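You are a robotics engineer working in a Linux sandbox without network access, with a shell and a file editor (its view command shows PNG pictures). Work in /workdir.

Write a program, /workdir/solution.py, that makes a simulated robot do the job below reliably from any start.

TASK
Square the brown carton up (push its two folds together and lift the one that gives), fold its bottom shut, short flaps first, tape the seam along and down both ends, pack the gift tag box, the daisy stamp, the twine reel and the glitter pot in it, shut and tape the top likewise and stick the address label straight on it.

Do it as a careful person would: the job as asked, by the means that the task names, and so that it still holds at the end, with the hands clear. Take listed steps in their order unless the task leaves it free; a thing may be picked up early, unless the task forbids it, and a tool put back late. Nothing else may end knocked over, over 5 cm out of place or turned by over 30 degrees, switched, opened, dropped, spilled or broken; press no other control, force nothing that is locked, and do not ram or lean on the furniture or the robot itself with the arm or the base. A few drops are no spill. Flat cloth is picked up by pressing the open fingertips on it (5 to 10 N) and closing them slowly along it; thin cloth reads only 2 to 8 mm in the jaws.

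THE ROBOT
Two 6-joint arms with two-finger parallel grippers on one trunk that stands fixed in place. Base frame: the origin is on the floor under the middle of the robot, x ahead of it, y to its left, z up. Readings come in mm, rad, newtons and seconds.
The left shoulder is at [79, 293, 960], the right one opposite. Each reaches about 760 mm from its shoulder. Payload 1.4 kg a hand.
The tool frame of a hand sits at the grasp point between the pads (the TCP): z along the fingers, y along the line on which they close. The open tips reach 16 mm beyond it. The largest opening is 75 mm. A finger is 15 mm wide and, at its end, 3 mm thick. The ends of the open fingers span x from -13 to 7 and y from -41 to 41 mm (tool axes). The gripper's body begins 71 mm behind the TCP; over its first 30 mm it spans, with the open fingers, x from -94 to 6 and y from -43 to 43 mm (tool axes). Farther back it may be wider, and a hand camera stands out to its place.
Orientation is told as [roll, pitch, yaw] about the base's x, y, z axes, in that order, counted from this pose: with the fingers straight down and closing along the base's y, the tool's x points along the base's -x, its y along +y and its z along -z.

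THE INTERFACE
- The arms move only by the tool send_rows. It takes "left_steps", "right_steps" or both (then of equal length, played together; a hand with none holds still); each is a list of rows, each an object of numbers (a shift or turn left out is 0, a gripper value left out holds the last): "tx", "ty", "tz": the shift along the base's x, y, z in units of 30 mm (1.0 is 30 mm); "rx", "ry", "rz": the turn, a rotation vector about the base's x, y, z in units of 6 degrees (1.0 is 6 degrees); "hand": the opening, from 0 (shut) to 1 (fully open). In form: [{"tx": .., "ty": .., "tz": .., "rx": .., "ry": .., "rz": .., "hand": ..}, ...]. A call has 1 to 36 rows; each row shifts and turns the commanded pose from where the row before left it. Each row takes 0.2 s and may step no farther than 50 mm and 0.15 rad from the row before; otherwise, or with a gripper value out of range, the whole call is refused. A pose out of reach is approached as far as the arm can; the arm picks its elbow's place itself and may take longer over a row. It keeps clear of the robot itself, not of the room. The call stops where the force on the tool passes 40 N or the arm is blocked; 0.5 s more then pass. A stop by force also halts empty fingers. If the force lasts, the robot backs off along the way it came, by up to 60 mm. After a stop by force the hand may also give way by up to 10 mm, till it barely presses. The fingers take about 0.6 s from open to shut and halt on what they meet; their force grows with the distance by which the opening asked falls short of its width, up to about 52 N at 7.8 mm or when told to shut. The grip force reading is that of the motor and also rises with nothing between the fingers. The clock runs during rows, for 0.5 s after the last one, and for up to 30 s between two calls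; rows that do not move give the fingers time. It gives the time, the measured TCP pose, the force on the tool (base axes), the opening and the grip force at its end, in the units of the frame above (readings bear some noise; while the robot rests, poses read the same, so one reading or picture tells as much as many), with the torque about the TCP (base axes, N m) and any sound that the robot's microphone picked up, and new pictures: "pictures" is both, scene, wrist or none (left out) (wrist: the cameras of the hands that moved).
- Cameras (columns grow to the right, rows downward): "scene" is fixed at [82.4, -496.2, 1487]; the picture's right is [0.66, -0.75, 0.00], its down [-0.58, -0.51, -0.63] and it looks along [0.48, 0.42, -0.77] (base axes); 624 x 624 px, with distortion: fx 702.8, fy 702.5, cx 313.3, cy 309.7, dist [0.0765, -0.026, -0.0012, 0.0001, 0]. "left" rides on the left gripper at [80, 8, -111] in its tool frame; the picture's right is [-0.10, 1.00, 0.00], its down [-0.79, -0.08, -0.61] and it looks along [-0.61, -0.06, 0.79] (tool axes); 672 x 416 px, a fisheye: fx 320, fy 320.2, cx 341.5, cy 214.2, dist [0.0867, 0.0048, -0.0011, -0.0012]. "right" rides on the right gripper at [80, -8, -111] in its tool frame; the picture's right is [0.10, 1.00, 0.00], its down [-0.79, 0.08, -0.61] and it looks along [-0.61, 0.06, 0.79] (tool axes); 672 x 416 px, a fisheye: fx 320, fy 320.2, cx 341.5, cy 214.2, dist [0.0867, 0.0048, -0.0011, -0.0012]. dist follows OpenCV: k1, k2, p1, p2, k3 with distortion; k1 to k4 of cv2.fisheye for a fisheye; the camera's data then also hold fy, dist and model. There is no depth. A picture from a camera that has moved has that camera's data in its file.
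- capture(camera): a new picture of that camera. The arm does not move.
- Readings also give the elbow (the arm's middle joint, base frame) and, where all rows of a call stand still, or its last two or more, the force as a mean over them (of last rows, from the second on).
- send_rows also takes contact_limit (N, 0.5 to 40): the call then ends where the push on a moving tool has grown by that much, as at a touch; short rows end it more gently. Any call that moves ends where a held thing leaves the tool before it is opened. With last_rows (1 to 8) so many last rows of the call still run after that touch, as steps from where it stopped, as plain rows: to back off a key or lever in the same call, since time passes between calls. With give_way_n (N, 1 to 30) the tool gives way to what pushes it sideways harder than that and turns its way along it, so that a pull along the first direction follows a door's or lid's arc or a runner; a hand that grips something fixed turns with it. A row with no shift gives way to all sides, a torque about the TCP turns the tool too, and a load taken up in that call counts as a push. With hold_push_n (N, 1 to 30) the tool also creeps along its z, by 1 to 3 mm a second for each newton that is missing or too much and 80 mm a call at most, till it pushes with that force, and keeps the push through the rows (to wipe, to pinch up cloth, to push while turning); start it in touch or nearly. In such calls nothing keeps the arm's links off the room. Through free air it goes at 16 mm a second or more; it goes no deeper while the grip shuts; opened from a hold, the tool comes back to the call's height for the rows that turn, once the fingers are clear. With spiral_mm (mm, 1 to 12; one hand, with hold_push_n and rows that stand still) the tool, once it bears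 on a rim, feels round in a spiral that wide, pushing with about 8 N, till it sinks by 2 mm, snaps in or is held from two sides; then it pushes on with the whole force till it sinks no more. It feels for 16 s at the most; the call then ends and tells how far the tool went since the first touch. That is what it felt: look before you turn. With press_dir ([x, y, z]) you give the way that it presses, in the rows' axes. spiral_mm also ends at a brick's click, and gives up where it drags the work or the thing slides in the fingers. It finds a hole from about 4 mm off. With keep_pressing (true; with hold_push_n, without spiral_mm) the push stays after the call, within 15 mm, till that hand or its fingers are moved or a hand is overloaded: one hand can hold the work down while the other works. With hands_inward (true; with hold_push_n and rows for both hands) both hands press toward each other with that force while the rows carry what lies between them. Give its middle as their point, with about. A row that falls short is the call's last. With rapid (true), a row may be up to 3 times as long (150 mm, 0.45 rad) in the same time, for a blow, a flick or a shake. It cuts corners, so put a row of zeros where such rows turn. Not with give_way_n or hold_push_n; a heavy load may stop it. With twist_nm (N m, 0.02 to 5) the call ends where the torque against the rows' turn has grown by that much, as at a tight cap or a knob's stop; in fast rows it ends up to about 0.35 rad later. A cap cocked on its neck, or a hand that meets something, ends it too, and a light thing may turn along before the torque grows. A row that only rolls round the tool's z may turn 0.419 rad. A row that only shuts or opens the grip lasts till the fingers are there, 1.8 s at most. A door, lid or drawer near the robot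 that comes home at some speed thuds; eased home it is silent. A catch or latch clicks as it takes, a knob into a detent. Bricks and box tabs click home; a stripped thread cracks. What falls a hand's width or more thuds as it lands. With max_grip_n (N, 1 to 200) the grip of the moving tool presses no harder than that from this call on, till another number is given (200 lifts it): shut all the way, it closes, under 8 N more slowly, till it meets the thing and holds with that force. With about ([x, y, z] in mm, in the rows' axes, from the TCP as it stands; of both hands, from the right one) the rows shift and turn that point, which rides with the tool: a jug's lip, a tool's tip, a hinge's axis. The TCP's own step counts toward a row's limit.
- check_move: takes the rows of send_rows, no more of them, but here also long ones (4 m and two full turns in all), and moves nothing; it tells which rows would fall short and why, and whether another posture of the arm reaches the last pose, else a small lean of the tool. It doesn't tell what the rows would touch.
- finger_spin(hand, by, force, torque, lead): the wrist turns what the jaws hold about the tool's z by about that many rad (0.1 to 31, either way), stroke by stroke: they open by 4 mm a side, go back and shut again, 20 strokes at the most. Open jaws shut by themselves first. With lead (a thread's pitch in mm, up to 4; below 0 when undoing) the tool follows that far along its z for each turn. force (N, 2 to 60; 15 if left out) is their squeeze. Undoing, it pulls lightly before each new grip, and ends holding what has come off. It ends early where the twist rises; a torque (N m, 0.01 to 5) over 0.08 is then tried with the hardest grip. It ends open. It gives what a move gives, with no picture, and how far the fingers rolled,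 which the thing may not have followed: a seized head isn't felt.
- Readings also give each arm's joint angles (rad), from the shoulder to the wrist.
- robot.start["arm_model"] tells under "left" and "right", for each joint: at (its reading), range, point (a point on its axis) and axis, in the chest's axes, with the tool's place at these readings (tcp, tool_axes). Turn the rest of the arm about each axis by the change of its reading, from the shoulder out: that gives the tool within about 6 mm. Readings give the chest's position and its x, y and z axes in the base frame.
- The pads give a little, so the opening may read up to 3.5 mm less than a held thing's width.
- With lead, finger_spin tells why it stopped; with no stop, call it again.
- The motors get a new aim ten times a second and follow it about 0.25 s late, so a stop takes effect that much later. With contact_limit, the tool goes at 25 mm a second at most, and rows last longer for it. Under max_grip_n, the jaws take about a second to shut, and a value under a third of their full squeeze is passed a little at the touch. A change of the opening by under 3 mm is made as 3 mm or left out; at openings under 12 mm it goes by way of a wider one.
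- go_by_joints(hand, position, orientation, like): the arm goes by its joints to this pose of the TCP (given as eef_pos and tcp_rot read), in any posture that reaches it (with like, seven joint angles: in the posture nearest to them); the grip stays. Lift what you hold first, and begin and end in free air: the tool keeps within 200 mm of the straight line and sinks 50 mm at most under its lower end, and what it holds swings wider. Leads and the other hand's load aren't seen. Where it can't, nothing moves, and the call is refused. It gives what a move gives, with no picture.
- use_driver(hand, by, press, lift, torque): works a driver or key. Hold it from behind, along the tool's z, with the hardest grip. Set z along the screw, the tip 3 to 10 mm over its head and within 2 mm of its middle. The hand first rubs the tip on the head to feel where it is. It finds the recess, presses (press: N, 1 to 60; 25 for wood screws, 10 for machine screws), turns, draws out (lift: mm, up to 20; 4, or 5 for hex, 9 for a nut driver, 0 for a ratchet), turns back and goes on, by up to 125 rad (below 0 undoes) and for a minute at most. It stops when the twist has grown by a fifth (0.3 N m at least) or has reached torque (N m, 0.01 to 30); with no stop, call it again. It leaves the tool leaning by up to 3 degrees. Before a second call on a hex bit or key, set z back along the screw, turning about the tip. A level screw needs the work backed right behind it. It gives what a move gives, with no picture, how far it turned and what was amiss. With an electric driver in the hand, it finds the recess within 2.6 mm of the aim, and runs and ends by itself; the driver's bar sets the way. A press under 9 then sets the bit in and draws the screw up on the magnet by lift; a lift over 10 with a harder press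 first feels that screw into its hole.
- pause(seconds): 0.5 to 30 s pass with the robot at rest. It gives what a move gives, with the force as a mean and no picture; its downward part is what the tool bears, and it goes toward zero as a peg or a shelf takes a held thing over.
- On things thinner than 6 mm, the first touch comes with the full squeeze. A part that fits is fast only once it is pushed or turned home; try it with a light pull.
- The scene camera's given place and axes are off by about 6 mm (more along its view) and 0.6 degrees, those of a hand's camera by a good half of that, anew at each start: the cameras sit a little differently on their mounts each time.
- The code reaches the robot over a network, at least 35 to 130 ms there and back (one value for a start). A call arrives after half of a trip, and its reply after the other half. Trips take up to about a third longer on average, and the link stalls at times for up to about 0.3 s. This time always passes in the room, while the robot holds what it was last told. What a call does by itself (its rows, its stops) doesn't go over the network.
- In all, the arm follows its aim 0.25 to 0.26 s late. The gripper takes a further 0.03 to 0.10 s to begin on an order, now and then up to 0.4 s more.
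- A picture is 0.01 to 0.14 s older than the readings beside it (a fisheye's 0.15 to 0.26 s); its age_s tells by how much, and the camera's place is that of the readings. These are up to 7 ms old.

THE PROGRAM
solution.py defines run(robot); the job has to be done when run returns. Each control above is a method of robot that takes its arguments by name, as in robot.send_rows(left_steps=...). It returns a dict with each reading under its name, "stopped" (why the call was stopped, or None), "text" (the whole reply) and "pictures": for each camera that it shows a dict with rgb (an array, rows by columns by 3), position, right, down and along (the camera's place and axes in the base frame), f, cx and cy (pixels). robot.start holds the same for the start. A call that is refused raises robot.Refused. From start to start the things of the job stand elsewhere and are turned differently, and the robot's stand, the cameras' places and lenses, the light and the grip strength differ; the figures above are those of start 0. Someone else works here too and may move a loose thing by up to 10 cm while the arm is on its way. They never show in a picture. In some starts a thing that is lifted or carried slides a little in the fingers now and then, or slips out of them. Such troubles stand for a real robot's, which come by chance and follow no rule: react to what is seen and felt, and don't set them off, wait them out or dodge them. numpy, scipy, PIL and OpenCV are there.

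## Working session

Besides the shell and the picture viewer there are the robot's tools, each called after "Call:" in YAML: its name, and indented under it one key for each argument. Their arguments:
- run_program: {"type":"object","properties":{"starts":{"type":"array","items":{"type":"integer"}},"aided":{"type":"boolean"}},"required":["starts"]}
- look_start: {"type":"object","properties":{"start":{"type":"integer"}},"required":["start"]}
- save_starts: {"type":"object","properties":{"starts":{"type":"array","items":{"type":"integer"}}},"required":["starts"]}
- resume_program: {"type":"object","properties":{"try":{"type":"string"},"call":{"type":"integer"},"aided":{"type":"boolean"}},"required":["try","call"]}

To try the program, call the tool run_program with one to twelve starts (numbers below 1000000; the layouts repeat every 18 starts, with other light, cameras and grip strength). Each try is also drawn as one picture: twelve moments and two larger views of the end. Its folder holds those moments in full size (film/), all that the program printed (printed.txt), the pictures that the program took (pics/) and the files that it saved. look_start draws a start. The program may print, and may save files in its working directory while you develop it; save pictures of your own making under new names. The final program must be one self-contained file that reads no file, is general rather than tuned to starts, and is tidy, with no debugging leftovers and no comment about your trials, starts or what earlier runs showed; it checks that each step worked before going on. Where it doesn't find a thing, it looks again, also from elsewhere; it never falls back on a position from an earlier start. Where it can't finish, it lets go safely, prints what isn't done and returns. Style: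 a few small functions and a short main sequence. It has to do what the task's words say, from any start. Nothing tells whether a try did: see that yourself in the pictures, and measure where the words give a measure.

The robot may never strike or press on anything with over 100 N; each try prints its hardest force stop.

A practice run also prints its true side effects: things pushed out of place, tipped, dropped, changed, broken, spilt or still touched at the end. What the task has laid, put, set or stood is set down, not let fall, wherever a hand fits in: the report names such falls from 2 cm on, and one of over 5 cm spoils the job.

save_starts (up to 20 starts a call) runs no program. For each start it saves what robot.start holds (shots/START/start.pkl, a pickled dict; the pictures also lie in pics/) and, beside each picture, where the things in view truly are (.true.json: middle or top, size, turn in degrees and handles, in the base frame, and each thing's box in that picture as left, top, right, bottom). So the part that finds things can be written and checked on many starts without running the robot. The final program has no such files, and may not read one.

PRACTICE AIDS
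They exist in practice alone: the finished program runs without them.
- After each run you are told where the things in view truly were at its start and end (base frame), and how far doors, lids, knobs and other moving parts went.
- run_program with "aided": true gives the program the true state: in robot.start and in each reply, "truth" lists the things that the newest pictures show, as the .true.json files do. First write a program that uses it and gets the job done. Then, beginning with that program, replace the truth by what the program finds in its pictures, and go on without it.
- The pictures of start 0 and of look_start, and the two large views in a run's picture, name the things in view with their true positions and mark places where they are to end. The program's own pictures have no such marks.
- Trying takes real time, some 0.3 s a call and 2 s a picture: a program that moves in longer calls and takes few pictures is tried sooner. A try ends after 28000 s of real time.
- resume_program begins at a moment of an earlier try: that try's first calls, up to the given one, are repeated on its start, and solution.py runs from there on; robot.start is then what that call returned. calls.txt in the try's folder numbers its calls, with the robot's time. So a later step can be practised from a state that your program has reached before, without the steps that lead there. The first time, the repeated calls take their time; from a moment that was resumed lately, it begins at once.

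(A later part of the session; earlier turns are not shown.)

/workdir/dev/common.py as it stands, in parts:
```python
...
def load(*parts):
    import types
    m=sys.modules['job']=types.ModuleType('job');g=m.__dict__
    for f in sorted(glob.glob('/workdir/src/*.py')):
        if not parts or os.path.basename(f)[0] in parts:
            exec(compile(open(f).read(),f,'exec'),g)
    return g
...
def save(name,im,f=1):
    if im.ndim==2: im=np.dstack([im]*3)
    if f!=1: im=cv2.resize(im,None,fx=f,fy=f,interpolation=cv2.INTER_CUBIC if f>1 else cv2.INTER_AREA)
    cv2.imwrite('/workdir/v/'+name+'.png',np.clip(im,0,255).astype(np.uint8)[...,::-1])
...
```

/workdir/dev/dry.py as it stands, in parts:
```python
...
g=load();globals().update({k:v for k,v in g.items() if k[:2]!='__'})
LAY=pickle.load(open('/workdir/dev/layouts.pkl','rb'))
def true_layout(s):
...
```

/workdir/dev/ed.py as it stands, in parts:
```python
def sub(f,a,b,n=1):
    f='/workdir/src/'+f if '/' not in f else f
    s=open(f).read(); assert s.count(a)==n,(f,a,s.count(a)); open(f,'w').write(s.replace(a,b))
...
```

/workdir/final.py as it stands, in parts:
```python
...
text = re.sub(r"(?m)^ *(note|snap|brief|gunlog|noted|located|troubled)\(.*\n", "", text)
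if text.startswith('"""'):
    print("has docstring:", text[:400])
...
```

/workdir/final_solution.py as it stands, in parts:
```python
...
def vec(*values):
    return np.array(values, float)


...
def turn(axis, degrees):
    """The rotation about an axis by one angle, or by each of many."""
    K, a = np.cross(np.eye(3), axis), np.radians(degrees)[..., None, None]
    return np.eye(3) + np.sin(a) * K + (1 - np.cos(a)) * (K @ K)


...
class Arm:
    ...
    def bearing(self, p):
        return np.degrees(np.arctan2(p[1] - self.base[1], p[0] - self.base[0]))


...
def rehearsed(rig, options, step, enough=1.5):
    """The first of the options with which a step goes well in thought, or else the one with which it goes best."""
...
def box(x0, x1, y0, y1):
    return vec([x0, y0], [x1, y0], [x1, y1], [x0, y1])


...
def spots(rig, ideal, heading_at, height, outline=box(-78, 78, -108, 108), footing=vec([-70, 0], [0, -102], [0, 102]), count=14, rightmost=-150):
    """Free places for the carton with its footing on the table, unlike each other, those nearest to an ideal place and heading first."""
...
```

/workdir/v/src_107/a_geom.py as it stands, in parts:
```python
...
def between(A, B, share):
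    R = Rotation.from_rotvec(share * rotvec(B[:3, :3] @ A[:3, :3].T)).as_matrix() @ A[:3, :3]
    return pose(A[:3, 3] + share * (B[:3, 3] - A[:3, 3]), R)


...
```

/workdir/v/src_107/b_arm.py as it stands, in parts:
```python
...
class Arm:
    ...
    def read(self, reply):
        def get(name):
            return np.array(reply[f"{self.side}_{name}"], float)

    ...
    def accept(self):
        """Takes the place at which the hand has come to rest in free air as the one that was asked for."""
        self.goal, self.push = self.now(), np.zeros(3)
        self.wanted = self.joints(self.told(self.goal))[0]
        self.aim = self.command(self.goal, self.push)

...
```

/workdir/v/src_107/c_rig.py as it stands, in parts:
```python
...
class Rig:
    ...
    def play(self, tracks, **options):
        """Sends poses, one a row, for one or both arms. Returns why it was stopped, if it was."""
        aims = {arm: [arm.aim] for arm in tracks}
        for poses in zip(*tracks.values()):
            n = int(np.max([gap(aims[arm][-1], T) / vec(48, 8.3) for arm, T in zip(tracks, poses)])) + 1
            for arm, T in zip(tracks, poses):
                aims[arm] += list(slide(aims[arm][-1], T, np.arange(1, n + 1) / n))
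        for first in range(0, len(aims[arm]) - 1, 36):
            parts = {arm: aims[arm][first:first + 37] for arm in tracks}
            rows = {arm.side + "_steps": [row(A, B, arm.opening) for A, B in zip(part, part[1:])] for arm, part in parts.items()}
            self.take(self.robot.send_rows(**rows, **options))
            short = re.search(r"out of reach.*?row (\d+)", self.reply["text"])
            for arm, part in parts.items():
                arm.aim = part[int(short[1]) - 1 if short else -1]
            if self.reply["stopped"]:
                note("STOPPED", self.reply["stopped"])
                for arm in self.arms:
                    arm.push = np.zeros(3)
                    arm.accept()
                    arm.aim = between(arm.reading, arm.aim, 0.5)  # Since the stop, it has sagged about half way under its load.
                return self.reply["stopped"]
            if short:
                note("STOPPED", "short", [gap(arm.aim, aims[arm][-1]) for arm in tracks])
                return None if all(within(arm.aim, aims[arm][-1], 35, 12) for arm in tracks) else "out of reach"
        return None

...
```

```bash
cd /workdir && diff v/src_106/b_arm.py src/b_arm.py | cut -c1-200; python3 - <<'EOF'
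import sys; sys.path.insert(0,'/workdir/dev')
import re
def sub(f,a,b):
    t=open('/workdir/src/'+f).read(); assert t.count(a)==1,(f,a,t.count(a)); open('/workdir/src/'+f,'w').write(t.replace(a,b))
sub('c_rig.py','''                    arm.push = np.zeros(3)
                    arm.accept()
                    arm.aim = between(arm.reading, arm.aim, 0.5)  # Since the stop, it has sagged about half way under its load.
''','''                    hanging, arm.push = arm.push[2] > -2, np.zeros(3)
                    arm.accept()
                    arm.aim = between(arm.reading, arm.aim, 0.5 * hanging)  # Unless it rests on something, it has sagged half way under its load.
''')
t=open('/workdir/src/b_room.py').read()
t2=re.sub(r'def near\(wanted, degrees\):\n(?:    .*\n)+\n\n','',t); assert t2!=t; open('/workdir/src/b_room.py','w').write(t2)
f=open('/workdir/final.py').read()
f=f.replace('if text.startswith','''for a, b in [('self.force, self.width = get("wrist_force"), float(get("gripper_width"))', 'self.width = float(get("gripper_width"))'),
             ("def adopt(self, arm, merit, mark, path):\\n        \\"\\"\\"The", "def adopt(self, arm, _merit, mark, path):\\n        \\"\\"\\"The")]:
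    assert a in text, a
    text = text.replace(a, b)
if text.startswith''',1)
open('/workdir/final.py','w').write(f)
EOF
python3 final.py; grep -n "^def run\b\|^def run(" -A30 dev/harness.py | cut -c1-170; sed -n 1,16p dev/harness.py | cut -c1-170; grep -n "def between" -A6 src/a_geom.py; grep -n "def slide" -A8 src/a_geom.py; cp final_solution.py solution.py; python3 -c "import solution; print(len(solution.STEPS))"; awk 'length>170' solution.py | wc -l
```

```text
13c13
< STIFFNESS = vec(80, 80, 80, 10, 10, 10)
---
> GIVE = 1 / vec(80, 80, 80, 10, 10, 10) + SAG  # Of each joint and link, in rad for each N m.
108c108,111
<         return self.frames(q + self.slack + self.torques(q) * (1 / STIFFNESS + SAG))[-1]
---
>         # Sag and push together must not leave a laden hand so far behind its command that it counts as blocked.
>         while self.weight and push[2] > -2 and np.linalg.norm(self.push) > 2 and np.linalg.norm(self.torques(q) * GIVE @ self.levers(q, np.zeros(3))) > 69:
>             self.push = 0.96 * self.push
>         return self.frames(q + self.slack + self.torques(q) * GIVE)[-1]
118c121
<         turns = self.levers(q, self.point) @ way * (1 / STIFFNESS + SAG) / 1000
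---
>         turns = self.levers(q, self.point) @ way * GIVE / 1000
136c139
<         return short, rest @ np.linalg.solve(levers.T * (1 / STIFFNESS + SAG) @ levers / 1000 + np.eye(3), short)
---
>         return short, rest @ np.linalg.solve(levers.T * GIVE @ levers / 1000 + np.eye(3), short)
undefined: set()
never used: {None, '_merit', '__init__', '__', 'run', '_'}
attrs never read: set()
unused in adopt {'_merit'}
2328 lines


# ---- development harness
import pickle, json, os, time, traceback, sys, types, base64
np.set_printoptions(precision=1, suppress=True, linewidth=200)
MOD = sys.modules['job'] = types.ModuleType('job')
for _n, _c in list(globals().items()):
    if isinstance(_c, type) and _c.__module__ == __name__:
        _c.__module__ = 'job'; setattr(MOD, _n, _c)
class Counted:
    def __init__(self, robot, n=0):
        self._r, self.n, self.start, self.Refused, self.last, self.t = robot, n, robot.start, robot.Refused, robot.start, 0
    def __getattr__(self, name):
        f = getattr(self._r, name)
        def g(**kw):
            self.n += 1
72:def between(A, B, share):
73-    R = Rotation.from_rotvec(share * rotvec(B[:3, :3] @ A[:3, :3].T)).as_matrix() @ A[:3, :3]
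74-    return pose(A[:3, 3] + share * (B[:3, 3] - A[:3, 3]), R)
75-
76-
77-def slide(start, goal, shares):
78-    return np.array([between(start, goal, share) for share in shares])
77:def slide(start, goal, shares):
78-    return np.array([between(start, goal, share) for share in shares])
79-
80-
81-def gap(A, B):
82-    """Distance (mm) and angle (degrees) from one pose to another."""
83-    return vec(np.linalg.norm(B[:3, 3] - A[:3, 3]), np.degrees(np.linalg.norm(rotvec(B[:3, :3] @ A[:3, :3].T))))
84-
85-
15
3
```

```bash
cd /workdir && grep -n "def run" -A34 dev/harness.py | cut -c1-190; awk 'length>165 {print NR": "$0}' solution.py; grep -n "robot is None\|robot is not None" solution.py | cut -c1-150
```

```text
1280:     spread = vec(20, 20, 10, 4 if carton.stands() else 0.01 + 0.5 * (carton.shear > -80), *[6 if carton.folds[kind, side, 1] < 70 else 0.01 for kind, side in PANELS])
1335:         if seen and (aside or view.sample(view.clear, apply(seen.T, HALF * vec(*itertools.product((-1, 0, 1), repeat=3)))[None]).mean() > 0.6 + 0.2 * bool(rig.unsure)):
1477:         grips = stages.flap(kind, side, stages.folds[kind, side, 1] + bend * np.clip(stages.shear / 40, 0, 1)) @ pose((middle + along, 0, height), turn(Y, yaw) @ turn(X, 180) @ turn(Z, roll))
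1571:     places += [(end * along, end * yaw, height) for end, along, yaw, height in itertools.product((1, -1), (92, 100), range(0, 101, 5), (50, 61, 68)) if kind == "long"]
1866:     roll(rig, [(-end - 2, TOP + 5, 260, 0, 0), (-end + 8, top + 3, 258, 0, 0), (-99, top + 1, 256, 1, -1), (-91, top, 255, 1, -4), (-89, top, 255, 0.5, -11)], most=5)
1966:     marks = np.minimum(np.minimum(rate(giver, lays.reshape(-1, 2, 4, 4), room, wide_open(name)).reshape(len(leans), -1), takes), firsts[giver][:, None] - np.abs(leans)[:, None] / 100)
2226:         rig.turning_spot = rehearsed(rig, spots(rig, (470, -90), lambda place: rig.right.bearing(place) + 42, 78, box(-60, 135, -108, 108), vec([-55, 0], [0, -102], [0, 102])), trial, 0.5)
1096:    if rig.robot is None:
1328:    if rig.robot is None:
1802:    if rig.robot is None:
2216:    rig.expect(rig.robot is None or tape_shown(rig.look(), rig.carton) > -0.25, "the tape does not cover the seam")
```

```bash
cd /workdir && sed -n 28,140p dev/harness.py | cut -c1-200 | grep -n -i "run\b\|run=\|run =\|seterr\|Threads\|persist\|STEPS\|def \|lambda" | head -40; python3 - <<'EOF'
f=open('/workdir/final.py').read()
f=f.replace('''for a, b in [''','''for a, b in [(", turn(Y, yaw) @ turn(X, 180) @ turn(Z, roll))\\n", ",\\n" + " " * 12 + "turn(Y, yaw) @ turn(X, 180) @ turn(Z, roll))\\n"),
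             (".reshape(len(leans), -1), takes), firsts[giver]", ".reshape(len(leans), -1), takes),\\n" + " " * 23 + "firsts[giver]"),
             ("        rig.turning_spot = rehearsed(rig, spots(rig, (470, -90), lambda place: rig.right.bearing(place) + 42, 78, box(-60, 135, -108, 108), vec([-55, 0], [0, -102], [0, 102])), trial, 0.5)",
              "        options = spots(rig, (470, -90), lambda place: rig.right.bearing(place) + 42, 78, box(-60, 135, -108, 108), vec([-55, 0], [0, -102], [0, 102]))\\n        rig.turning_spot = rehearsed(rig, options, trial, 0.5)"),
             ''',1)
open('/workdir/final.py','w').write(f)
EOF
python3 final.py && cp final_solution.py solution.py && python3 -c "import solution; print('ok')" && cp solution.py v/final_108.py; tail -14 solution.py
```

```text
1:        if f.f_code.co_name not in ('play', 'follow', 'go', 'g', 'note', '<lambda>', '<dictcomp>', '<listcomp>', 'adopt', 'choose', 'either'): names.append(f.f_code.co_name)
5:def note(*a):
11:def rehearsed(*a, **k):
15:def real(f):
16:    def g(rig, *a, **k):
22:def take(rig, reply):
31:def checkpoint(rig, name):
37:def begin(robot):
49:def things(rig):
51:def angles_of(T):
52:    return ' '.join(f"{''.join(w[0] for w in n.split()[:2])}{t['now']:.0f}" for n, t in sorted(T.items(), key=lambda i: i[0].split()[1:]) if 'now' in t and abs(t['now']) > 2 and n not in ('right wall'
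53:def keep(rig, view, name, **more):
57:def snap(rig, name, arm=None):
62:def brief(rig, *more):
66:def gunlog(rig):
71:def noted(rig, name, view, place, score):
76:def located(rig, view, seen):
84:def troubled(rig, trouble):
89:def drive(robot):
92:        for k, (words, step) in enumerate(STEPS):
96:                if not persist(rig, step):
103:run, STOP, SNAPS, MOST_TROUBLES = drive, 99, True, 4
undefined: set()
never used: {None, 'run', '_merit', '__', '_', '__init__'}
attrs never read: set()
unused in adopt {'_merit'}
2331 lines
ok
            print(f"Trouble: {trouble}.")
            withdraw(rig)
    return False


def run(robot):
    rig = Rig(robot)
    for k, (_, step) in enumerate(STEPS):
        if not persist(rig, step):
            print("Not done:", ", ".join(words for words, _ in STEPS[k:]) + ".")
            if rig.homes and step is not return_gun:
                persist(rig, return_gun, 1)
            return
    print("The carton is packed, taped and labelled.")
```

Call:
run_program:
  starts: [162,163,164,165,166,167,168,169,170,171]

```text
start 162: the program ran to its end; ended at 1957 s after 924 calls; force stops 0; side effects: none; picture: runs/108_start162/film.png
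truly, at the start (base frame, mm): gift tag box middle [473.0, 194.0, 758.0], turned -92.0 degrees; brown carton inside top [452.0, -91.0, 818.0], turned -107.0 degrees; daisy stamp middle [387.0, 120.0, 756.0], turned -92.0 degrees; twine reel middle [390.0, 204.0, 761.0], turned -92.0 degrees; glitter pot middle [471.0, 109.0, 761.0], turned -92.0 degrees; address label middle [620.0, 174.0, 815.0], turned -88.0 degrees; brown carton back bottom flap middle [365.0, -221.0, 751.0], turned to 0.0 degrees (shut 90.0, open 0.0); brown carton front bottom flap middle [410.0, -78.0, 742.0], turned to 0.0 degrees (shut 90.0, open 0.0); picking tray middle [430.0, 160.0, 746.0], turned -92.0 degrees; brown carton right bottom flap middle [360.0, -251.0, 744.0], turned to -0.0 degrees (shut 90.0, open 0.0); brown carton left bottom flap middle [422.0, -50.0, 748.0], turned to 0.0 degrees (shut 90.0, open 0.0); brown carton back wall middle [450.0, -247.0, 751.0], turned to 178.0 degrees (shut 90.0, open 0.0); brown carton right wall middle [441.0, -276.0, 744.0], turned to 2.0 degrees (shut 90.0, open 0.0); brown carton left wall middle [503.0, -75.0, 748.0], turned to 2.0 degrees (shut 90.0, open 0.0); brown carton back top flap middle [535.0, -274.0, 751.0], turned to 0.0 degrees (shut 90.0, open 0.0); brown carton front top flap middle [579.0, -131.0, 742.0], turned to 0.0 degrees (shut 90.0, open 0.0)
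truly, at the end (base frame, mm): brown carton middle [504.0, -52.0, 792.0], turned -40.0 degrees; gift tag box middle [465.0, -67.0, 760.0], turned 134.0 degrees; brown carton inside top [455.0, -111.0, 748.0], turned -40.0 degrees; glitter pot middle [507.0, -107.0, 764.0], turned -133.0 degrees; address label middle [476.0, -85.0, 845.0], turned -129.0 degrees; picking tray middle [430.0, 160.0, 746.0], turned -92.0 degrees
truly, parts that move: brown carton back bottom flap turns from 90 (shut) to 0 (open) degrees: 0 at the start, -29.5 to 90.4 on the way, 90 at the end; brown carton front bottom flap turns from 90 (shut) to 0 (open) degrees: 0 at the start, -3.9 to 90.4 on the way, 90 at the end; brown carton right bottom flap turns from 90 (shut) to 0 (open) degrees: -0 at the start, -5.7 to 144.4 on the way, 89.9 at the end; brown carton left bottom flap turns from 90 (shut) to 0 (open) degrees: 0 at the start, -4.3 to 155.5 on the way, 89.7 at the end; brown carton back wall turns from 90 (shut) to 0 (open) degrees: 178 at the start, 45 to 178 on the way, 91.4 at the end; brown carton right wall turns from 90 (shut) to 0 (open) degrees: 2 at the start, 2 to 135 on the way, 88.6 at the end; brown carton left wall turns from 90 (shut) to 0 (open) degrees: 2 at the start, 2 to 135 on the way, 88.6 at the end; brown carton back top flap turns from 90 (shut) to 0 (open) degrees: 0 at the start, -11.3 to 90.4 on the way, 89.8 at the end
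Trouble: the left hand cannot get at its work.
The carton is packed, taped and labelled.

start 163: the program ran to its end; ended at 2263 s after 1117 calls; force stops 0; side effects: none; picture: runs/108_start163/film.png
truly, at the start (base frame, mm): brown carton middle [378.0, -112.0, 742.0], turned -97.0 degrees; gift tag box middle [372.0, 210.0, 758.0], turned -90.0 degrees; brown carton inside top [334.0, -106.0, 818.0], turned -97.0 degrees; daisy stamp middle [288.0, 133.0, 756.0], turned -90.0 degrees; twine reel middle [288.0, 217.0, 761.0], turned -90.0 degrees; glitter pot middle [372.0, 125.0, 761.0], turned -90.0 degrees; address label middle [505.0, 145.0, 815.0], turned -94.0 degrees; brown carton left bottom flap middle [297.0, -72.0, 748.0], turned to 0.0 degrees (shut 90.0, open 0.0); brown carton front bottom flap middle [290.0, -101.0, 742.0], turned to 0.0 degrees (shut 90.0, open 0.0); picking tray middle [330.0, 175.0, 746.0], turned -90.0 degrees; brown carton left wall middle [381.0, -82.0, 748.0], turned to 2.0 degrees (shut 90.0, open 0.0); brown carton back bottom flap middle [272.0, -250.0, 751.0], turned to 0.0 degrees (shut 90.0, open 0.0); brown carton back wall middle [360.0, -261.0, 751.0], turned to 178.0 degrees (shut 90.0, open 0.0); brown carton right bottom flap middle [273.0, -281.0, 744.0], turned to -0.0 degrees (shut 90.0, open 0.0); brown carton left top flap middle [466.0, -92.0, 748.0], turned to 0.0 degrees (shut 90.0, open 0.0); brown carton front top flap middle [466.0, -122.0, 742.0], turned to 0.0 degrees (shut 90.0, open 0.0)
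truly, at the end (base frame, mm): brown carton middle [472.0, -18.0, 792.0], turned -34.0 degrees; brown carton inside top [428.0, -82.0, 748.0], turned -34.0 degrees; twine reel middle [448.0, -118.0, 764.0], turned -30.0 degrees; glitter pot middle [481.0, -70.0, 764.0], turned -101.0 degrees; address label middle [447.0, -55.0, 845.0], turned -123.0 degrees; picking tray middle [330.0, 175.0, 746.0], turned -90.0 degrees; label feeder middle [531.0, 143.0, 777.0], turned -94.0 degrees
truly, parts that move: brown carton left bottom flap turns from 90 (shut) to 0 (open) degrees: 0 at the start, -3.3 to 158.5 on the way, 89.7 at the end; brown carton front bottom flap turns from 90 (shut) to 0 (open) degrees: 0 at the start, -2.4 to 90.4 on the way, 90 at the end; brown carton left wall turns from 90 (shut) to 0 (open) degrees: 2 at the start, 2 to 135 on the way, 89.7 at the end; brown carton back bottom flap turns from 90 (shut) to 0 (open) degrees: 0 at the start, -26.3 to 90.3 on the way, 90 at the end; brown carton back wall turns from 90 (shut) to 0 (open) degrees: 178 at the start, 45 to 178 on the way, 90.3 at the end; brown carton right bottom flap turns from 90 (shut) to 0 (open) degrees: -0 at the start, -4.5 to 143.6 on the way, 89.8 at the end; brown carton left top flap turns from 90 (shut) to 0 (open) degrees: 0 at the start, -1.3 to 143.1 on the way, 90 at the end; brown carton front top flap turns from 90 (shut) to 0 (open) degrees: 0 at the start, -2.1 to 90.4 on the way, 90.3 at the end
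Trouble: a hand was stopped: out of reach.
Trouble: a hand was stopped: out of reach.
The carton is packed, taped and labelled.

start 164: the program ran to its end; ended at 2028 s after 915 calls; force stops 0; side effects: none; picture: runs/108_start164/film.png
truly, at the start (base frame, mm): brown carton middle [384.0, -28.0, 742.0], turned -88.0 degrees; gift tag box middle [374.0, 251.0, 758.0], turned -79.0 degrees; brown carton inside top [340.0, -30.0, 818.0], turned -88.0 degrees; daisy stamp middle [307.0, 159.0, 756.0], turned -79.0 degrees; twine reel middle [291.0, 241.0, 761.0], turned -79.0 degrees; glitter pot middle [391.0, 167.0, 761.0], turned -79.0 degrees; address label middle [511.0, 186.0, 815.0], turned -90.0 degrees; brown carton front bottom flap middle [295.0, -31.0, 742.0], turned to 0.0 degrees (shut 90.0, open 0.0); brown carton left bottom flap middle [298.0, -1.0, 748.0], turned to 0.0 degrees (shut 90.0, open 0.0); brown carton back bottom flap middle [300.0, -181.0, 751.0], turned to 0.0 degrees (shut 90.0, open 0.0); brown carton left wall middle [383.0, 2.0, 748.0], turned to 2.0 degrees (shut 90.0, open 0.0); brown carton back wall middle [389.0, -178.0, 751.0], turned to 178.0 degrees (shut 90.0, open 0.0); brown carton right bottom flap middle [305.0, -211.0, 744.0], turned to -0.0 degrees (shut 90.0, open 0.0); picking tray middle [340.0, 208.0, 746.0], turned -79.0 degrees; brown carton right wall middle [390.0, -208.0, 744.0], turned to 2.0 degrees (shut 90.0, open 0.0); brown carton front top flap middle [473.0, -25.0, 742.0], turned to 0.0 degrees (shut 90.0, open 0.0)
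truly, at the end (base frame, mm): brown carton middle [506.0, -66.0, 792.0], turned -51.0 degrees; twine reel middle [456.0, -154.0, 764.0], turned -102.0 degrees; glitter pot middle [499.0, -119.0, 764.0], turned -161.0 degrees; address label middle [470.0, -98.0, 845.0], turned -141.0 degrees; picking tray middle [340.0, 208.0, 746.0], turned -79.0 degrees
truly, parts that move: brown carton front bottom flap turns from 90 (shut) to 0 (open) degrees: 0 at the start, -3.2 to 90.3 on the way, 89.9 at the end; brown carton left bottom flap turns from 90 (shut) to 0 (open) degrees: 0 at the start, -2 to 150.5 on the way, 89.7 at the end; brown carton back bottom flap turns from 90 (shut) to 0 (open) degrees: 0 at the start, -16.8 to 90.4 on the way, 90 at the end; brown carton left wall turns from 90 (shut) to 0 (open) degrees: 2 at the start, 2 to 135 on the way, 89.4 at the end; brown carton back wall turns from 90 (shut) to 0 (open) degrees: 178 at the start, 45 to 178 on the way, 90.6 at the end; brown carton right bottom flap turns from 90 (shut) to 0 (open) degrees: -0 at the start, -0.2 to 142.4 on the way, 89.7 at the end; brown carton right wall turns from 90 (shut) to 0 (open) degrees: 2 at the start, 2 to 135 on the way, 89.4 at the end; brown carton front top flap turns from 90 (shut) to 0 (open) degrees: 0 at the start, -3.8 to 90.4 on the way, 90.3 at the end
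The carton is packed, taped and labelled.

start 165: the program ran to its end; ended at 2054 s after 931 calls; force stops 0; side effects: none; picture: runs/108_start165/film.png
truly, at the start (base frame, mm): brown carton middle [495.0, -74.0, 742.0], turned -98.0 degrees; gift tag box middle [490.0, 202.0, 758.0], turned -87.0 degrees; brown carton inside top [451.0, -68.0, 818.0], turned -98.0 degrees; daisy stamp middle [409.0, 122.0, 756.0], turned -87.0 degrees; twine reel middle [405.0, 205.0, 761.0], turned -87.0 degrees; glitter pot middle [494.0, 118.0, 761.0], turned -87.0 degrees; address label middle [614.0, 152.0, 815.0], turned -89.0 degrees; brown carton back bottom flap middle [387.0, -211.0, 751.0], turned to 0.0 degrees (shut 90.0, open 0.0); brown carton front bottom flap middle [407.0, -62.0, 742.0], turned to 0.0 degrees (shut 90.0, open 0.0); brown carton right bottom flap middle [387.0, -241.0, 744.0], turned to -0.0 degrees (shut 90.0, open 0.0); picking tray middle [449.0, 165.0, 746.0], turned -87.0 degrees; brown carton left bottom flap middle [415.0, -33.0, 748.0], turned to 0.0 degrees (shut 90.0, open 0.0); brown carton back wall middle [475.0, -223.0, 751.0], turned to 178.0 degrees (shut 90.0, open 0.0); brown carton right wall middle [471.0, -253.0, 744.0], turned to 2.0 degrees (shut 90.0, open 0.0); brown carton left wall middle [499.0, -44.0, 748.0], turned to 2.0 degrees (shut 90.0, open 0.0); brown carton back top flap middle [563.0, -234.0, 751.0], turned to 0.0 degrees (shut 90.0, open 0.0)
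truly, at the end (base frame, mm): brown carton middle [529.0, -23.0, 792.0], turned -39.0 degrees; gift tag box middle [488.0, -42.0, 760.0], turned 131.0 degrees; brown carton inside top [480.0, -82.0, 748.0], turned -39.0 degrees; daisy stamp middle [441.0, -75.0, 760.0], turned 139.0 degrees; twine reel middle [497.0, -120.0, 764.0], turned -46.0 degrees; glitter pot middle [533.0, -77.0, 764.0], turned -75.0 degrees; address label middle [501.0, -58.0, 845.0], turned -129.0 degrees; picking tray middle [449.0, 165.0, 746.0], turned -87.0 degrees
truly, parts that move: brown carton back bottom flap turns from 90 (shut) to 0 (open) degrees: 0 at the start, -26.7 to 90.4 on the way, 89.9 at the end; brown carton front bottom flap turns from 90 (shut) to 0 (open) degrees: 0 at the start, -2.8 to 90.5 on the way, 89.9 at the end; brown carton right bottom flap turns from 90 (shut) to 0 (open) degrees: -0 at the start, -4.9 to 145 on the way, 89.7 at the end; brown carton left bottom flap turns from 90 (shut) to 0 (open) degrees: 0 at the start, -3.4 to 157.9 on the way, 89.7 at the end; brown carton back wall turns from 90 (shut) to 0 (open) degrees: 178 at the start, 45 to 178 on the way, 90.2 at the end; brown carton right wall turns from 90 (shut) to 0 (open) degrees: 2 at the start, 2 to 135 on the way, 89.8 at the end; brown carton left wall turns from 90 (shut) to 0 (open) degrees: 2 at the start, 2 to 135 on the way, 89.8 at the end; brown carton back top flap turns from 90 (shut) to 0 (open) degrees: 0 at the start, -13.5 to 90.3 on the way, 89.8 at the end
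The carton is packed, taped and labelled.

start 166: the program ran to its end; ended at 1580 s after 769 calls; force stops 0; side effects: order stamp was dropped, not set down; daisy stamp was let fall 11 cm into its place; picture: runs/108_start166/film.png
truly, at the start (base frame, mm): gift tag box middle [542.0, 148.0, 758.0], turned -107.0 degrees; brown carton inside top [484.0, -104.0, 818.0], turned -114.0 degrees; daisy stamp middle [439.0, 100.0, 756.0], turned -107.0 degrees; twine reel middle [464.0, 180.0, 761.0], turned -107.0 degrees; glitter pot middle [516.0, 67.0, 761.0], turned -107.0 degrees; address label middle [681.0, 104.0, 815.0], turned -82.0 degrees; brown carton back bottom flap middle [382.0, -223.0, 751.0], turned to 0.0 degrees (shut 90.0, open 0.0); brown carton right bottom flap middle [373.0, -252.0, 744.0], turned to -0.0 degrees (shut 90.0, open 0.0); brown carton back wall middle [463.0, -259.0, 751.0], turned to 178.0 degrees (shut 90.0, open 0.0); brown carton front bottom flap middle [444.0, -86.0, 742.0], turned to 0.0 degrees (shut 90.0, open 0.0); brown carton right wall middle [450.0, -287.0, 744.0], turned to 2.0 degrees (shut 90.0, open 0.0); brown carton left bottom flap middle [460.0, -60.0, 748.0], turned to 0.0 degrees (shut 90.0, open 0.0); brown carton left wall middle [537.0, -95.0, 748.0], turned to 2.0 degrees (shut 90.0, open 0.0); brown carton back top flap middle [544.0, -296.0, 751.0], turned to 0.0 degrees (shut 90.0, open 0.0); picking tray middle [491.0, 127.0, 746.0], turned -107.0 degrees; brown carton right top flap middle [528.0, -322.0, 744.0], turned to -0.0 degrees (shut 90.0, open 0.0)
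truly, at the end (base frame, mm): brown carton middle [519.0, -249.0, 792.0], turned -96.0 degrees; gift tag box middle [484.0, -226.0, 760.0], turned -102.0 degrees; daisy stamp middle [451.0, 113.0, 756.0], turned 80.0 degrees; twine reel middle [464.0, 180.0, 761.0], turned -107.0 degrees; glitter pot middle [517.0, 67.0, 761.0], turned -107.0 degrees; address label middle [681.0, 104.0, 815.0], turned -82.0 degrees; picking tray middle [491.0, 127.0, 746.0], turned -107.0 degrees; brown carton right top flap middle [432.0, -350.0, 877.0], turned to 0.8 degrees (shut 90.0, open 0.0); brown carton back top flap middle [366.0, -240.0, 881.0], turned to 0.7 degrees (shut 90.0, open 0.0)
truly, parts that move: brown carton back bottom flap turns from 90 (shut) to 0 (open) degrees: 0 at the start, -39.2 to 90.4 on the way, 89.9 at the end; brown carton right bottom flap turns from 90 (shut) to 0 (open) degrees: -0 at the start, -1.4 to 147 on the way, 89.9 at the end; brown carton back wall turns from 90 (shut) to 0 (open) degrees: 178 at the start, 45 to 178 on the way, 92.6 at the end; brown carton front bottom flap turns from 90 (shut) to 0 (open) degrees: 0 at the start, -1.8 to 90.5 on the way, 90.2 at the end; brown carton right wall turns from 90 (shut) to 0 (open) degrees: 2 at the start, 2 to 135 on the way, 87.4 at the end; brown carton left bottom flap turns from 90 (shut) to 0 (open) degrees: 0 at the start, -6.2 to 160.3 on the way, 89.9 at the end; brown carton left wall turns from 90 (shut) to 0 (open) degrees: 2 at the start, 2 to 135 on the way, 87.4 at the end; brown carton back top flap turns from 90 (shut) to 0 (open) degrees: 0 at the start, -9.6 to 10.1 on the way, 0.7 at the end
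Trouble: the fingers missed the flap.
Trouble: the tape gun has slid in the fingers.
Trouble: the carton did not turn over.
Trouble: a hand was stopped: stopped in row 8 (right hand): the held thing left the tool; the commanded pose is now the measured one.
Trouble: the daisy stamp was not found.
Trouble: the daisy stamp was not found.
Trouble: the daisy stamp was not found.
Trouble: the daisy stamp was not found.
Not done: pack the goods, fold the top's short flaps, fold the top's long flaps, tape the top, stick the label on, put the tape gun back.

start 167: the program ran to its end; ended at 674 s after 291 calls; force stops 0; side effects: none; picture: runs/108_start167/film.png
truly, at the start (base frame, mm): brown carton middle [495.0, 227.0, 742.0], turned -59.0 degrees; gift tag box middle [295.0, 446.0, 758.0], turned -56.0 degrees; brown carton inside top [456.0, 204.0, 818.0], turned -59.0 degrees; daisy stamp middle [270.0, 335.0, 756.0], turned -56.0 degrees; twine reel middle [222.0, 404.0, 761.0], turned -56.0 degrees; glitter pot middle [344.0, 376.0, 761.0], turned -56.0 degrees; address label middle [430.0, 505.0, 815.0], turned -49.0 degrees; picking tray middle [281.0, 393.0, 746.0], turned -56.0 degrees; brown carton front bottom flap middle [418.0, 181.0, 742.0], turned to 0.0 degrees (shut 90.0, open 0.0); brown carton left bottom flap middle [406.0, 209.0, 748.0], turned to 0.0 degrees (shut 90.0, open 0.0); brown carton back bottom flap middle [495.0, 53.0, 751.0], turned to 0.0 degrees (shut 90.0, open 0.0); brown carton right bottom flap middle [514.0, 29.0, 744.0], turned to -0.0 degrees (shut 90.0, open 0.0); brown carton left wall middle [479.0, 253.0, 748.0], turned to 2.0 degrees (shut 90.0, open 0.0); label feeder middle [450.0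, 522.0, 777.0], turned -49.0 degrees; brown carton back wall middle [572.0, 98.0, 751.0], turned to 178.0 degrees (shut 90.0, open 0.0); brown carton left top flap middle [552.0, 296.0, 748.0], turned to 0.0 degrees (shut 90.0, open 0.0)
truly, at the end (base frame, mm): brown carton middle [404.0, 133.0, 866.0], turned -82.0 degrees; gift tag box middle [295.0, 446.0, 758.0], turned -56.0 degrees; brown carton inside top [480.0, 143.0, 911.0], turned -82.0 degrees; daisy stamp middle [270.0, 335.0, 756.0], turned -56.0 degrees; twine reel middle [222.0, 404.0, 761.0], turned -56.0 degrees; glitter pot middle [344.0, 376.0, 761.0], turned -56.0 degrees; address label middle [430.0, 505.0, 815.0], turned -49.0 degrees; picking tray middle [281.0, 393.0, 746.0], turned -56.0 degrees; brown carton left bottom flap middle [467.0, 246.0, 951.0], turned to 0.4 degrees (shut 90.0, open 0.0); label feeder middle [450.0, 522.0, 777.0], turned -49.0 degrees; brown carton left wall middle [467.0, 246.0, 866.0], turned to 87.4 degrees (shut 90.0, open 0.0); brown carton front bottom flap middle [404.0, 133.0, 955.0], turned to 0.3 degrees (shut 90.0, open 0.0); brown carton left top flap middle [467.0, 247.0, 782.0], turned to -1.1 degrees (shut 90.0, open 0.0); brown carton front top flap middle [404.0, 133.0, 778.0], turned to -0.3 degrees (shut 90.0, open 0.0); yellow t-shirt middle [391.0, 766.0, 778.0], its own corners (two of the hem, then the upper outer ends) [[482.0, 720.0, 747.0], [419.0, 788.0, 745.0], [393.0, 865.0, 748.0], [347.0, 674.0, 745.0]], the middle of its top edge [295.0, 804.0, 755.0], 23% lying open
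truly, parts that move: brown carton front bottom flap turns from 90 (shut) to 0 (open) degrees: 0 at the start, 0 to 0.3 on the way, 0.3 at the end; brown carton left bottom flap turns from 90 (shut) to 0 (open) degrees: 0 at the start, -9 to 6.7 on the way, 0.4 at the end; brown carton back bottom flap turns from 90 (shut) to 0 (open) degrees: 0 at the start, -12.6 to 0 on the way, -3.2 at the end; brown carton right bottom flap turns from 90 (shut) to 0 (open) degrees: -0 at the start, -4.6 to 160.8 on the way, 101.1 at the end; brown carton left wall turns from 90 (shut) to 0 (open) degrees: 2 at the start, 2 to 135 on the way, 87.4 at the end; brown carton back wall turns from 90 (shut) to 0 (open) degrees: 178 at the start, 45 to 178 on the way, 92.6 at the end; brown carton left top flap turns from 90 (shut) to 0 (open) degrees: 0 at the start, -1.3 to 0 on the way, -1.1 at the end; brown carton front top flap turns from 90 (shut) to 0 (open) degrees: 0 at the start, -0.7 to 1.2 on the way, -0.3 at the end
Trouble: the right hand cannot get at its work.
Trouble: a short flap sprang back.
Trouble: the fingers missed the flap.
Trouble: the fingers missed the flap.
Trouble: the fingers missed the flap.
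Not done: fold the bottom's short flaps, fold the bottom's long flaps, tape the bottom, turn the carton over, pack the goods, fold the top's short flaps, fold the top's long flaps, tape the top, stick the label on, put the tape gun back.

start 168: the program ran to its end; ended at 1901 s after 974 calls; force stops 1, the hardest at 40 N; side effects: none; picture: runs/108_start168/film.png
truly, at the start (base frame, mm): brown carton middle [406.0, -82.0, 742.0], turned -81.0 degrees; gift tag box middle [422.0, 210.0, 758.0], turned -90.0 degrees; brown carton inside top [362.0, -89.0, 818.0], turned -81.0 degrees; daisy stamp middle [338.0, 133.0, 756.0], turned -90.0 degrees; twine reel middle [338.0, 217.0, 761.0], turned -90.0 degrees; glitter pot middle [422.0, 125.0, 761.0], turned -90.0 degrees; address label middle [556.0, 171.0, 815.0], turned -91.0 degrees; brown carton left bottom flap middle [318.0, -65.0, 748.0], turned to 0.0 degrees (shut 90.0, open 0.0); brown carton front bottom flap middle [318.0, -96.0, 742.0], turned to 0.0 degrees (shut 90.0, open 0.0); picking tray middle [380.0, 175.0, 746.0], turned -90.0 degrees; brown carton left wall middle [401.0, -52.0, 748.0], turned to 2.0 degrees (shut 90.0, open 0.0); brown carton back bottom flap middle [342.0, -244.0, 751.0], turned to 0.0 degrees (shut 90.0, open 0.0); brown carton right bottom flap middle [351.0, -273.0, 744.0], turned to -0.0 degrees (shut 90.0, open 0.0); brown carton back wall middle [430.0, -230.0, 751.0], turned to 178.0 degrees (shut 90.0, open 0.0); brown carton left top flap middle [485.0, -39.0, 748.0], turned to 0.0 degrees (shut 90.0, open 0.0); brown carton front top flap middle [494.0, -68.0, 742.0], turned to 0.0 degrees (shut 90.0, open 0.0)
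truly, at the end (base frame, mm): brown carton middle [498.0, -64.0, 792.0], turned -39.0 degrees; brown carton inside top [449.0, -124.0, 748.0], turned -39.0 degrees; glitter pot middle [503.0, -120.0, 764.0], turned -123.0 degrees; address label middle [472.0, -100.0, 845.0], turned -130.0 degrees; picking tray middle [380.0, 175.0, 746.0], turned -90.0 degrees
truly, parts that move: brown carton left bottom flap turns from 90 (shut) to 0 (open) degrees: 0 at the start, -1.6 to 157.4 on the way, 89.7 at the end; brown carton front bottom flap turns from 90 (shut) to 0 (open) degrees: 0 at the start, -2.2 to 90.5 on the way, 90 at the end; brown carton left wall turns from 90 (shut) to 0 (open) degrees: 2 at the start, 2 to 135 on the way, 88.2 at the end; brown carton back bottom flap turns from 90 (shut) to 0 (open) degrees: 0 at the start, -13.1 to 90.4 on the way, 90 at the end; brown carton right bottom flap turns from 90 (shut) to 0 (open) degrees: -0 at the start, -0.1 to 145.2 on the way, 89.7 at the end; brown carton back wall turns from 90 (shut) to 0 (open) degrees: 178 at the start, 45 to 178 on the way, 91.8 at the end; brown carton left top flap turns from 90 (shut) to 0 (open) degrees: 0 at the start, -1.4 to 146 on the way, 90 at the end; brown carton front top flap turns from 90 (shut) to 0 (open) degrees: 0 at the start, -6.3 to 90.3 on the way, 90.3 at the end
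Trouble: a hand was stopped: stopped in row 5 (right hand): the held thing left the tool; the commanded pose is now the measured one.
The carton is packed, taped and labelled.

start 169: the program ran to its end; ended at 1905 s after 925 calls; force stops 0; side effects: none; picture: runs/108_start169/film.png
truly, at the start (base frame, mm): gift tag box middle [474.0, 161.0, 758.0], turned -95.0 degrees; brown carton inside top [447.0, -120.0, 818.0], turned -104.0 degrees; daisy stamp middle [383.0, 92.0, 756.0], turned -95.0 degrees; twine reel middle [391.0, 176.0, 761.0], turned -95.0 degrees; glitter pot middle [466.0, 76.0, 761.0], turned -95.0 degrees; address label middle [606.0, 95.0, 815.0], turned -85.0 degrees; picking tray middle [429.0, 130.0, 746.0], turned -95.0 degrees; brown carton back bottom flap middle [368.0, -255.0, 751.0], turned to 0.0 degrees (shut 90.0, open 0.0); brown carton front bottom flap middle [405.0, -109.0, 742.0], turned to 0.0 degrees (shut 90.0, open 0.0); brown carton left bottom flap middle [416.0, -81.0, 748.0], turned to 0.0 degrees (shut 90.0, open 0.0); brown carton right bottom flap middle [364.0, -285.0, 744.0], turned to -0.0 degrees (shut 90.0, open 0.0); brown carton back wall middle [454.0, -276.0, 751.0], turned to 178.0 degrees (shut 90.0, open 0.0); brown carton left wall middle [498.0, -102.0, 748.0], turned to 2.0 degrees (shut 90.0, open 0.0); brown carton right wall middle [446.0, -306.0, 744.0], turned to 2.0 degrees (shut 90.0, open 0.0); brown carton back top flap middle [540.0, -298.0, 751.0], turned to 0.0 degrees (shut 90.0, open 0.0); brown carton left top flap middle [580.0, -123.0, 748.0], turned to 0.0 degrees (shut 90.0, open 0.0)
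truly, at the end (base frame, mm): brown carton middle [516.0, -73.0, 792.0], turned -40.0 degrees; gift tag box middle [479.0, -89.0, 760.0], turned 128.0 degrees; daisy stamp middle [430.0, -124.0, 760.0], turned 138.0 degrees; twine reel middle [482.0, -170.0, 764.0], turned -54.0 degrees; glitter pot middle [524.0, -129.0, 764.0], turned -59.0 degrees; address label middle [488.0, -105.0, 845.0], turned -128.0 degrees; picking tray middle [429.0, 130.0, 746.0], turned -95.0 degrees
truly, parts that move: brown carton back bottom flap turns from 90 (shut) to 0 (open) degrees: 0 at the start, -13.7 to 90.3 on the way, 89.9 at the end; brown carton front bottom flap turns from 90 (shut) to 0 (open) degrees: 0 at the start, -1.9 to 90.3 on the way, 90 at the end; brown carton left bottom flap turns from 90 (shut) to 0 (open) degrees: 0 at the start, -3.6 to 153.3 on the way, 89.7 at the end; brown carton right bottom flap turns from 90 (shut) to 0 (open) degrees: -0 at the start, -4.3 to 143.9 on the way, 89.8 at the end; brown carton back wall turns from 90 (shut) to 0 (open) degrees: 178 at the start, 45 to 178 on the way, 90.2 at the end; brown carton left wall turns from 90 (shut) to 0 (open) degrees: 2 at the start, 2 to 135 on the way, 89.8 at the end; brown carton right wall turns from 90 (shut) to 0 (open) degrees: 2 at the start, 2 to 135 on the way, 89.8 at the end; brown carton back top flap turns from 90 (shut) to 0 (open) degrees: 0 at the start, -11.5 to 90.3 on the way, 89.8 at the end
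The carton is packed, taped and labelled.

start 170: the program ran to its end; ended at 1777 s after 872 calls; force stops 0; side effects: none; picture: runs/108_start170/film.png
truly, at the start (base frame, mm): brown carton middle [410.0, -136.0, 742.0], turned -90.0 degrees; gift tag box middle [433.0, 154.0, 758.0], turned -90.0 degrees; brown carton inside top [365.0, -136.0, 818.0], turned -90.0 degrees; daisy stamp middle [348.0, 77.0, 756.0], turned -90.0 degrees; twine reel middle [349.0, 161.0, 761.0], turned -90.0 degrees; glitter pot middle [432.0, 69.0, 761.0], turned -90.0 degrees; address label middle [558.0, 104.0, 815.0], turned -93.0 degrees; brown carton left bottom flap middle [325.0, -106.0, 748.0], turned to 0.0 degrees (shut 90.0, open 0.0); brown carton front bottom flap middle [321.0, -136.0, 742.0], turned to 0.0 degrees (shut 90.0, open 0.0); picking tray middle [390.0, 119.0, 746.0], turned -90.0 degrees; brown carton left wall middle [409.0, -106.0, 748.0], turned to 2.0 degrees (shut 90.0, open 0.0); brown carton back bottom flap middle [322.0, -286.0, 751.0], turned to 0.0 degrees (shut 90.0, open 0.0); brown carton back wall middle [411.0, -286.0, 751.0], turned to 178.0 degrees (shut 90.0, open 0.0); brown carton right bottom flap middle [326.0, -316.0, 744.0], turned to -0.0 degrees (shut 90.0, open 0.0); brown carton left top flap middle [494.0, -105.0, 748.0], turned to 0.0 degrees (shut 90.0, open 0.0); brown carton front top flap middle [498.0, -135.0, 742.0], turned to 0.0 degrees (shut 90.0, open 0.0)
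truly, at the end (base frame, mm): brown carton middle [508.0, -72.0, 792.0], turned -42.0 degrees; gift tag box middle [470.0, -88.0, 760.0], turned 132.0 degrees; daisy stamp middle [417.0, -124.0, 760.0], turned 138.0 degrees; twine reel middle [472.0, -169.0, 764.0], turned 105.0 degrees; glitter pot middle [510.0, -128.0, 764.0], turned -94.0 degrees; address label middle [477.0, -104.0, 845.0], turned -131.0 degrees; picking tray middle [391.0, 119.0, 746.0], turned -90.0 degrees
truly, parts that move: brown carton left bottom flap turns from 90 (shut) to 0 (open) degrees: 0 at the start, -3.6 to 144.8 on the way, 89.7 at the end; brown carton front bottom flap turns from 90 (shut) to 0 (open) degrees: 0 at the start, -2.8 to 90.3 on the way, 90.1 at the end; brown carton left wall turns from 90 (shut) to 0 (open) degrees: 2 at the start, 2 to 135 on the way, 89.8 at the end; brown carton back bottom flap turns from 90 (shut) to 0 (open) degrees: 0 at the start, -15.1 to 90.3 on the way, 89.9 at the end; brown carton back wall turns from 90 (shut) to 0 (open) degrees: 178 at the start, 45 to 178 on the way, 90.2 at the end; brown carton right bottom flap turns from 90 (shut) to 0 (open) degrees: -0 at the start, -5.9 to 145.2 on the way, 89.7 at the end; brown carton left top flap turns from 90 (shut) to 0 (open) degrees: 0 at the start, -1.4 to 155.2 on the way, 90.8 at the end; brown carton front top flap turns from 90 (shut) to 0 (open) degrees: 0 at the start, -2.4 to 90.4 on the way, 90.3 at the end
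The carton is packed, taped and labelled.

start 171: the program ran to its end; ended at 2065 s after 970 calls; force stops 0; side effects: none; picture: runs/108_start171/film.png
truly, at the start (base frame, mm): brown carton middle [439.0, -85.0, 742.0], turned -111.0 degrees; gift tag box middle [422.0, 210.0, 758.0], turned -90.0 degrees; brown carton inside top [398.0, -69.0, 818.0], turned -111.0 degrees; daisy stamp middle [338.0, 133.0, 756.0], turned -90.0 degrees; twine reel middle [338.0, 217.0, 761.0], turned -90.0 degrees; glitter pot middle [422.0, 125.0, 761.0], turned -90.0 degrees; address label middle [558.0, 164.0, 815.0], turned -104.0 degrees; picking tray middle [380.0, 175.0, 746.0], turned -90.0 degrees; brown carton front bottom flap middle [356.0, -53.0, 742.0], turned to 0.0 degrees (shut 90.0, open 0.0); brown carton left bottom flap middle [370.0, -26.0, 748.0], turned to 0.0 degrees (shut 90.0, open 0.0); brown carton back bottom flap middle [303.0, -193.0, 751.0], turned to 0.0 degrees (shut 90.0, open 0.0); brown carton right bottom flap middle [296.0, -223.0, 744.0], turned to -0.0 degrees (shut 90.0, open 0.0); brown carton left wall middle [450.0, -56.0, 748.0], turned to 2.0 degrees (shut 90.0, open 0.0); brown carton back wall middle [386.0, -225.0, 751.0], turned to 178.0 degrees (shut 90.0, open 0.0); label feeder middle [583.0, 158.0, 777.0], turned -104.0 degrees; brown carton right wall middle [375.0, -253.0, 744.0], turned to 2.0 degrees (shut 90.0, open 0.0)
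truly, at the end (base frame, mm): brown carton middle [522.0, -47.0, 792.0], turned -40.0 degrees; brown carton inside top [473.0, -106.0, 748.0], turned -40.0 degrees; glitter pot middle [527.0, -99.0, 764.0], turned -106.0 degrees; address label middle [495.0, -79.0, 845.0], turned -130.0 degrees; picking tray middle [380.0, 175.0, 746.0], turned -90.0 degrees
truly, parts that move: brown carton front bottom flap turns from 90 (shut) to 0 (open) degrees: 0 at the start, -1.6 to 90.3 on the way, 90 at the end; brown carton left bottom flap turns from 90 (shut) to 0 (open) degrees: 0 at the start, -1.7 to 151.1 on the way, 89.7 at the end; brown carton back bottom flap turns from 90 (shut) to 0 (open) degrees: 0 at the start, -19 to 90.3 on the way, 89.9 at the end; brown carton right bottom flap turns from 90 (shut) to 0 (open) degrees: -0 at the start, -6.4 to 141.8 on the way, 89.7 at the end; brown carton left wall turns from 90 (shut) to 0 (open) degrees: 2 at the start, 2 to 135 on the way, 89.2 at the end; brown carton back wall turns from 90 (shut) to 0 (open) degrees: 178 at the start, 45 to 178 on the way, 90.8 at the end; brown carton right wall turns from 90 (shut) to 0 (open) degrees: 2 at the start, 2 to 135 on the way, 89.2 at the end; brown carton left top flap turns from 90 (shut) to 0 (open) degrees: 0 at the start, -1.6 to 148.6 on the way, 90 at the end
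The carton is packed, taped and labelled.
```

```bash
cd /workdir; cmp solution.py v/final_108.py && echo same; python3 - <<'EOF'
from PIL import Image
import glob
ims=[]
for s in (162,163,164,165,168,169,170,171):
    fs=sorted(glob.glob(f'runs/108_start{s}/film/*'))
    im=Image.open(f'runs/108_start{s}/film.png'); 
    if s==162: print(im.size, fs)
    w,h=im.size
    ims.append(im)
w,h=ims[0].size
out=Image.new('RGB',(2000,1400),'white')
for k,im in enumerate(ims):
    c=im.crop((0,h-w*35//100 if h<w else h-w//2,w,h)); c.thumbnail((1000,350)); out.paste(c,((k%2)*1000,(k//2)*350))
out.save('v/ends108.png')
EOF
```

```text
same
(1280, 1000) ['runs/108_start162/film/00_0s.png', 'runs/108_start162/film/01_380s.png', 'runs/108_start162/film/02_759s.png', 'runs/108_start162/film/03_1009s.png', 'runs/108_start162/film/04_1170s.png', 'runs/108_start162/film/05_1359s.png', 'runs/108_start162/film/06_1541s.png', 'runs/108_start162/film/07_1580s.png', 'runs/108_start162/film/08_1758s.png', 'runs/108_start162/film/09_1768s.png', 'runs/108_start162/film/10_1915s.png', 'runs/108_start162/film/11_1957s.png']
```

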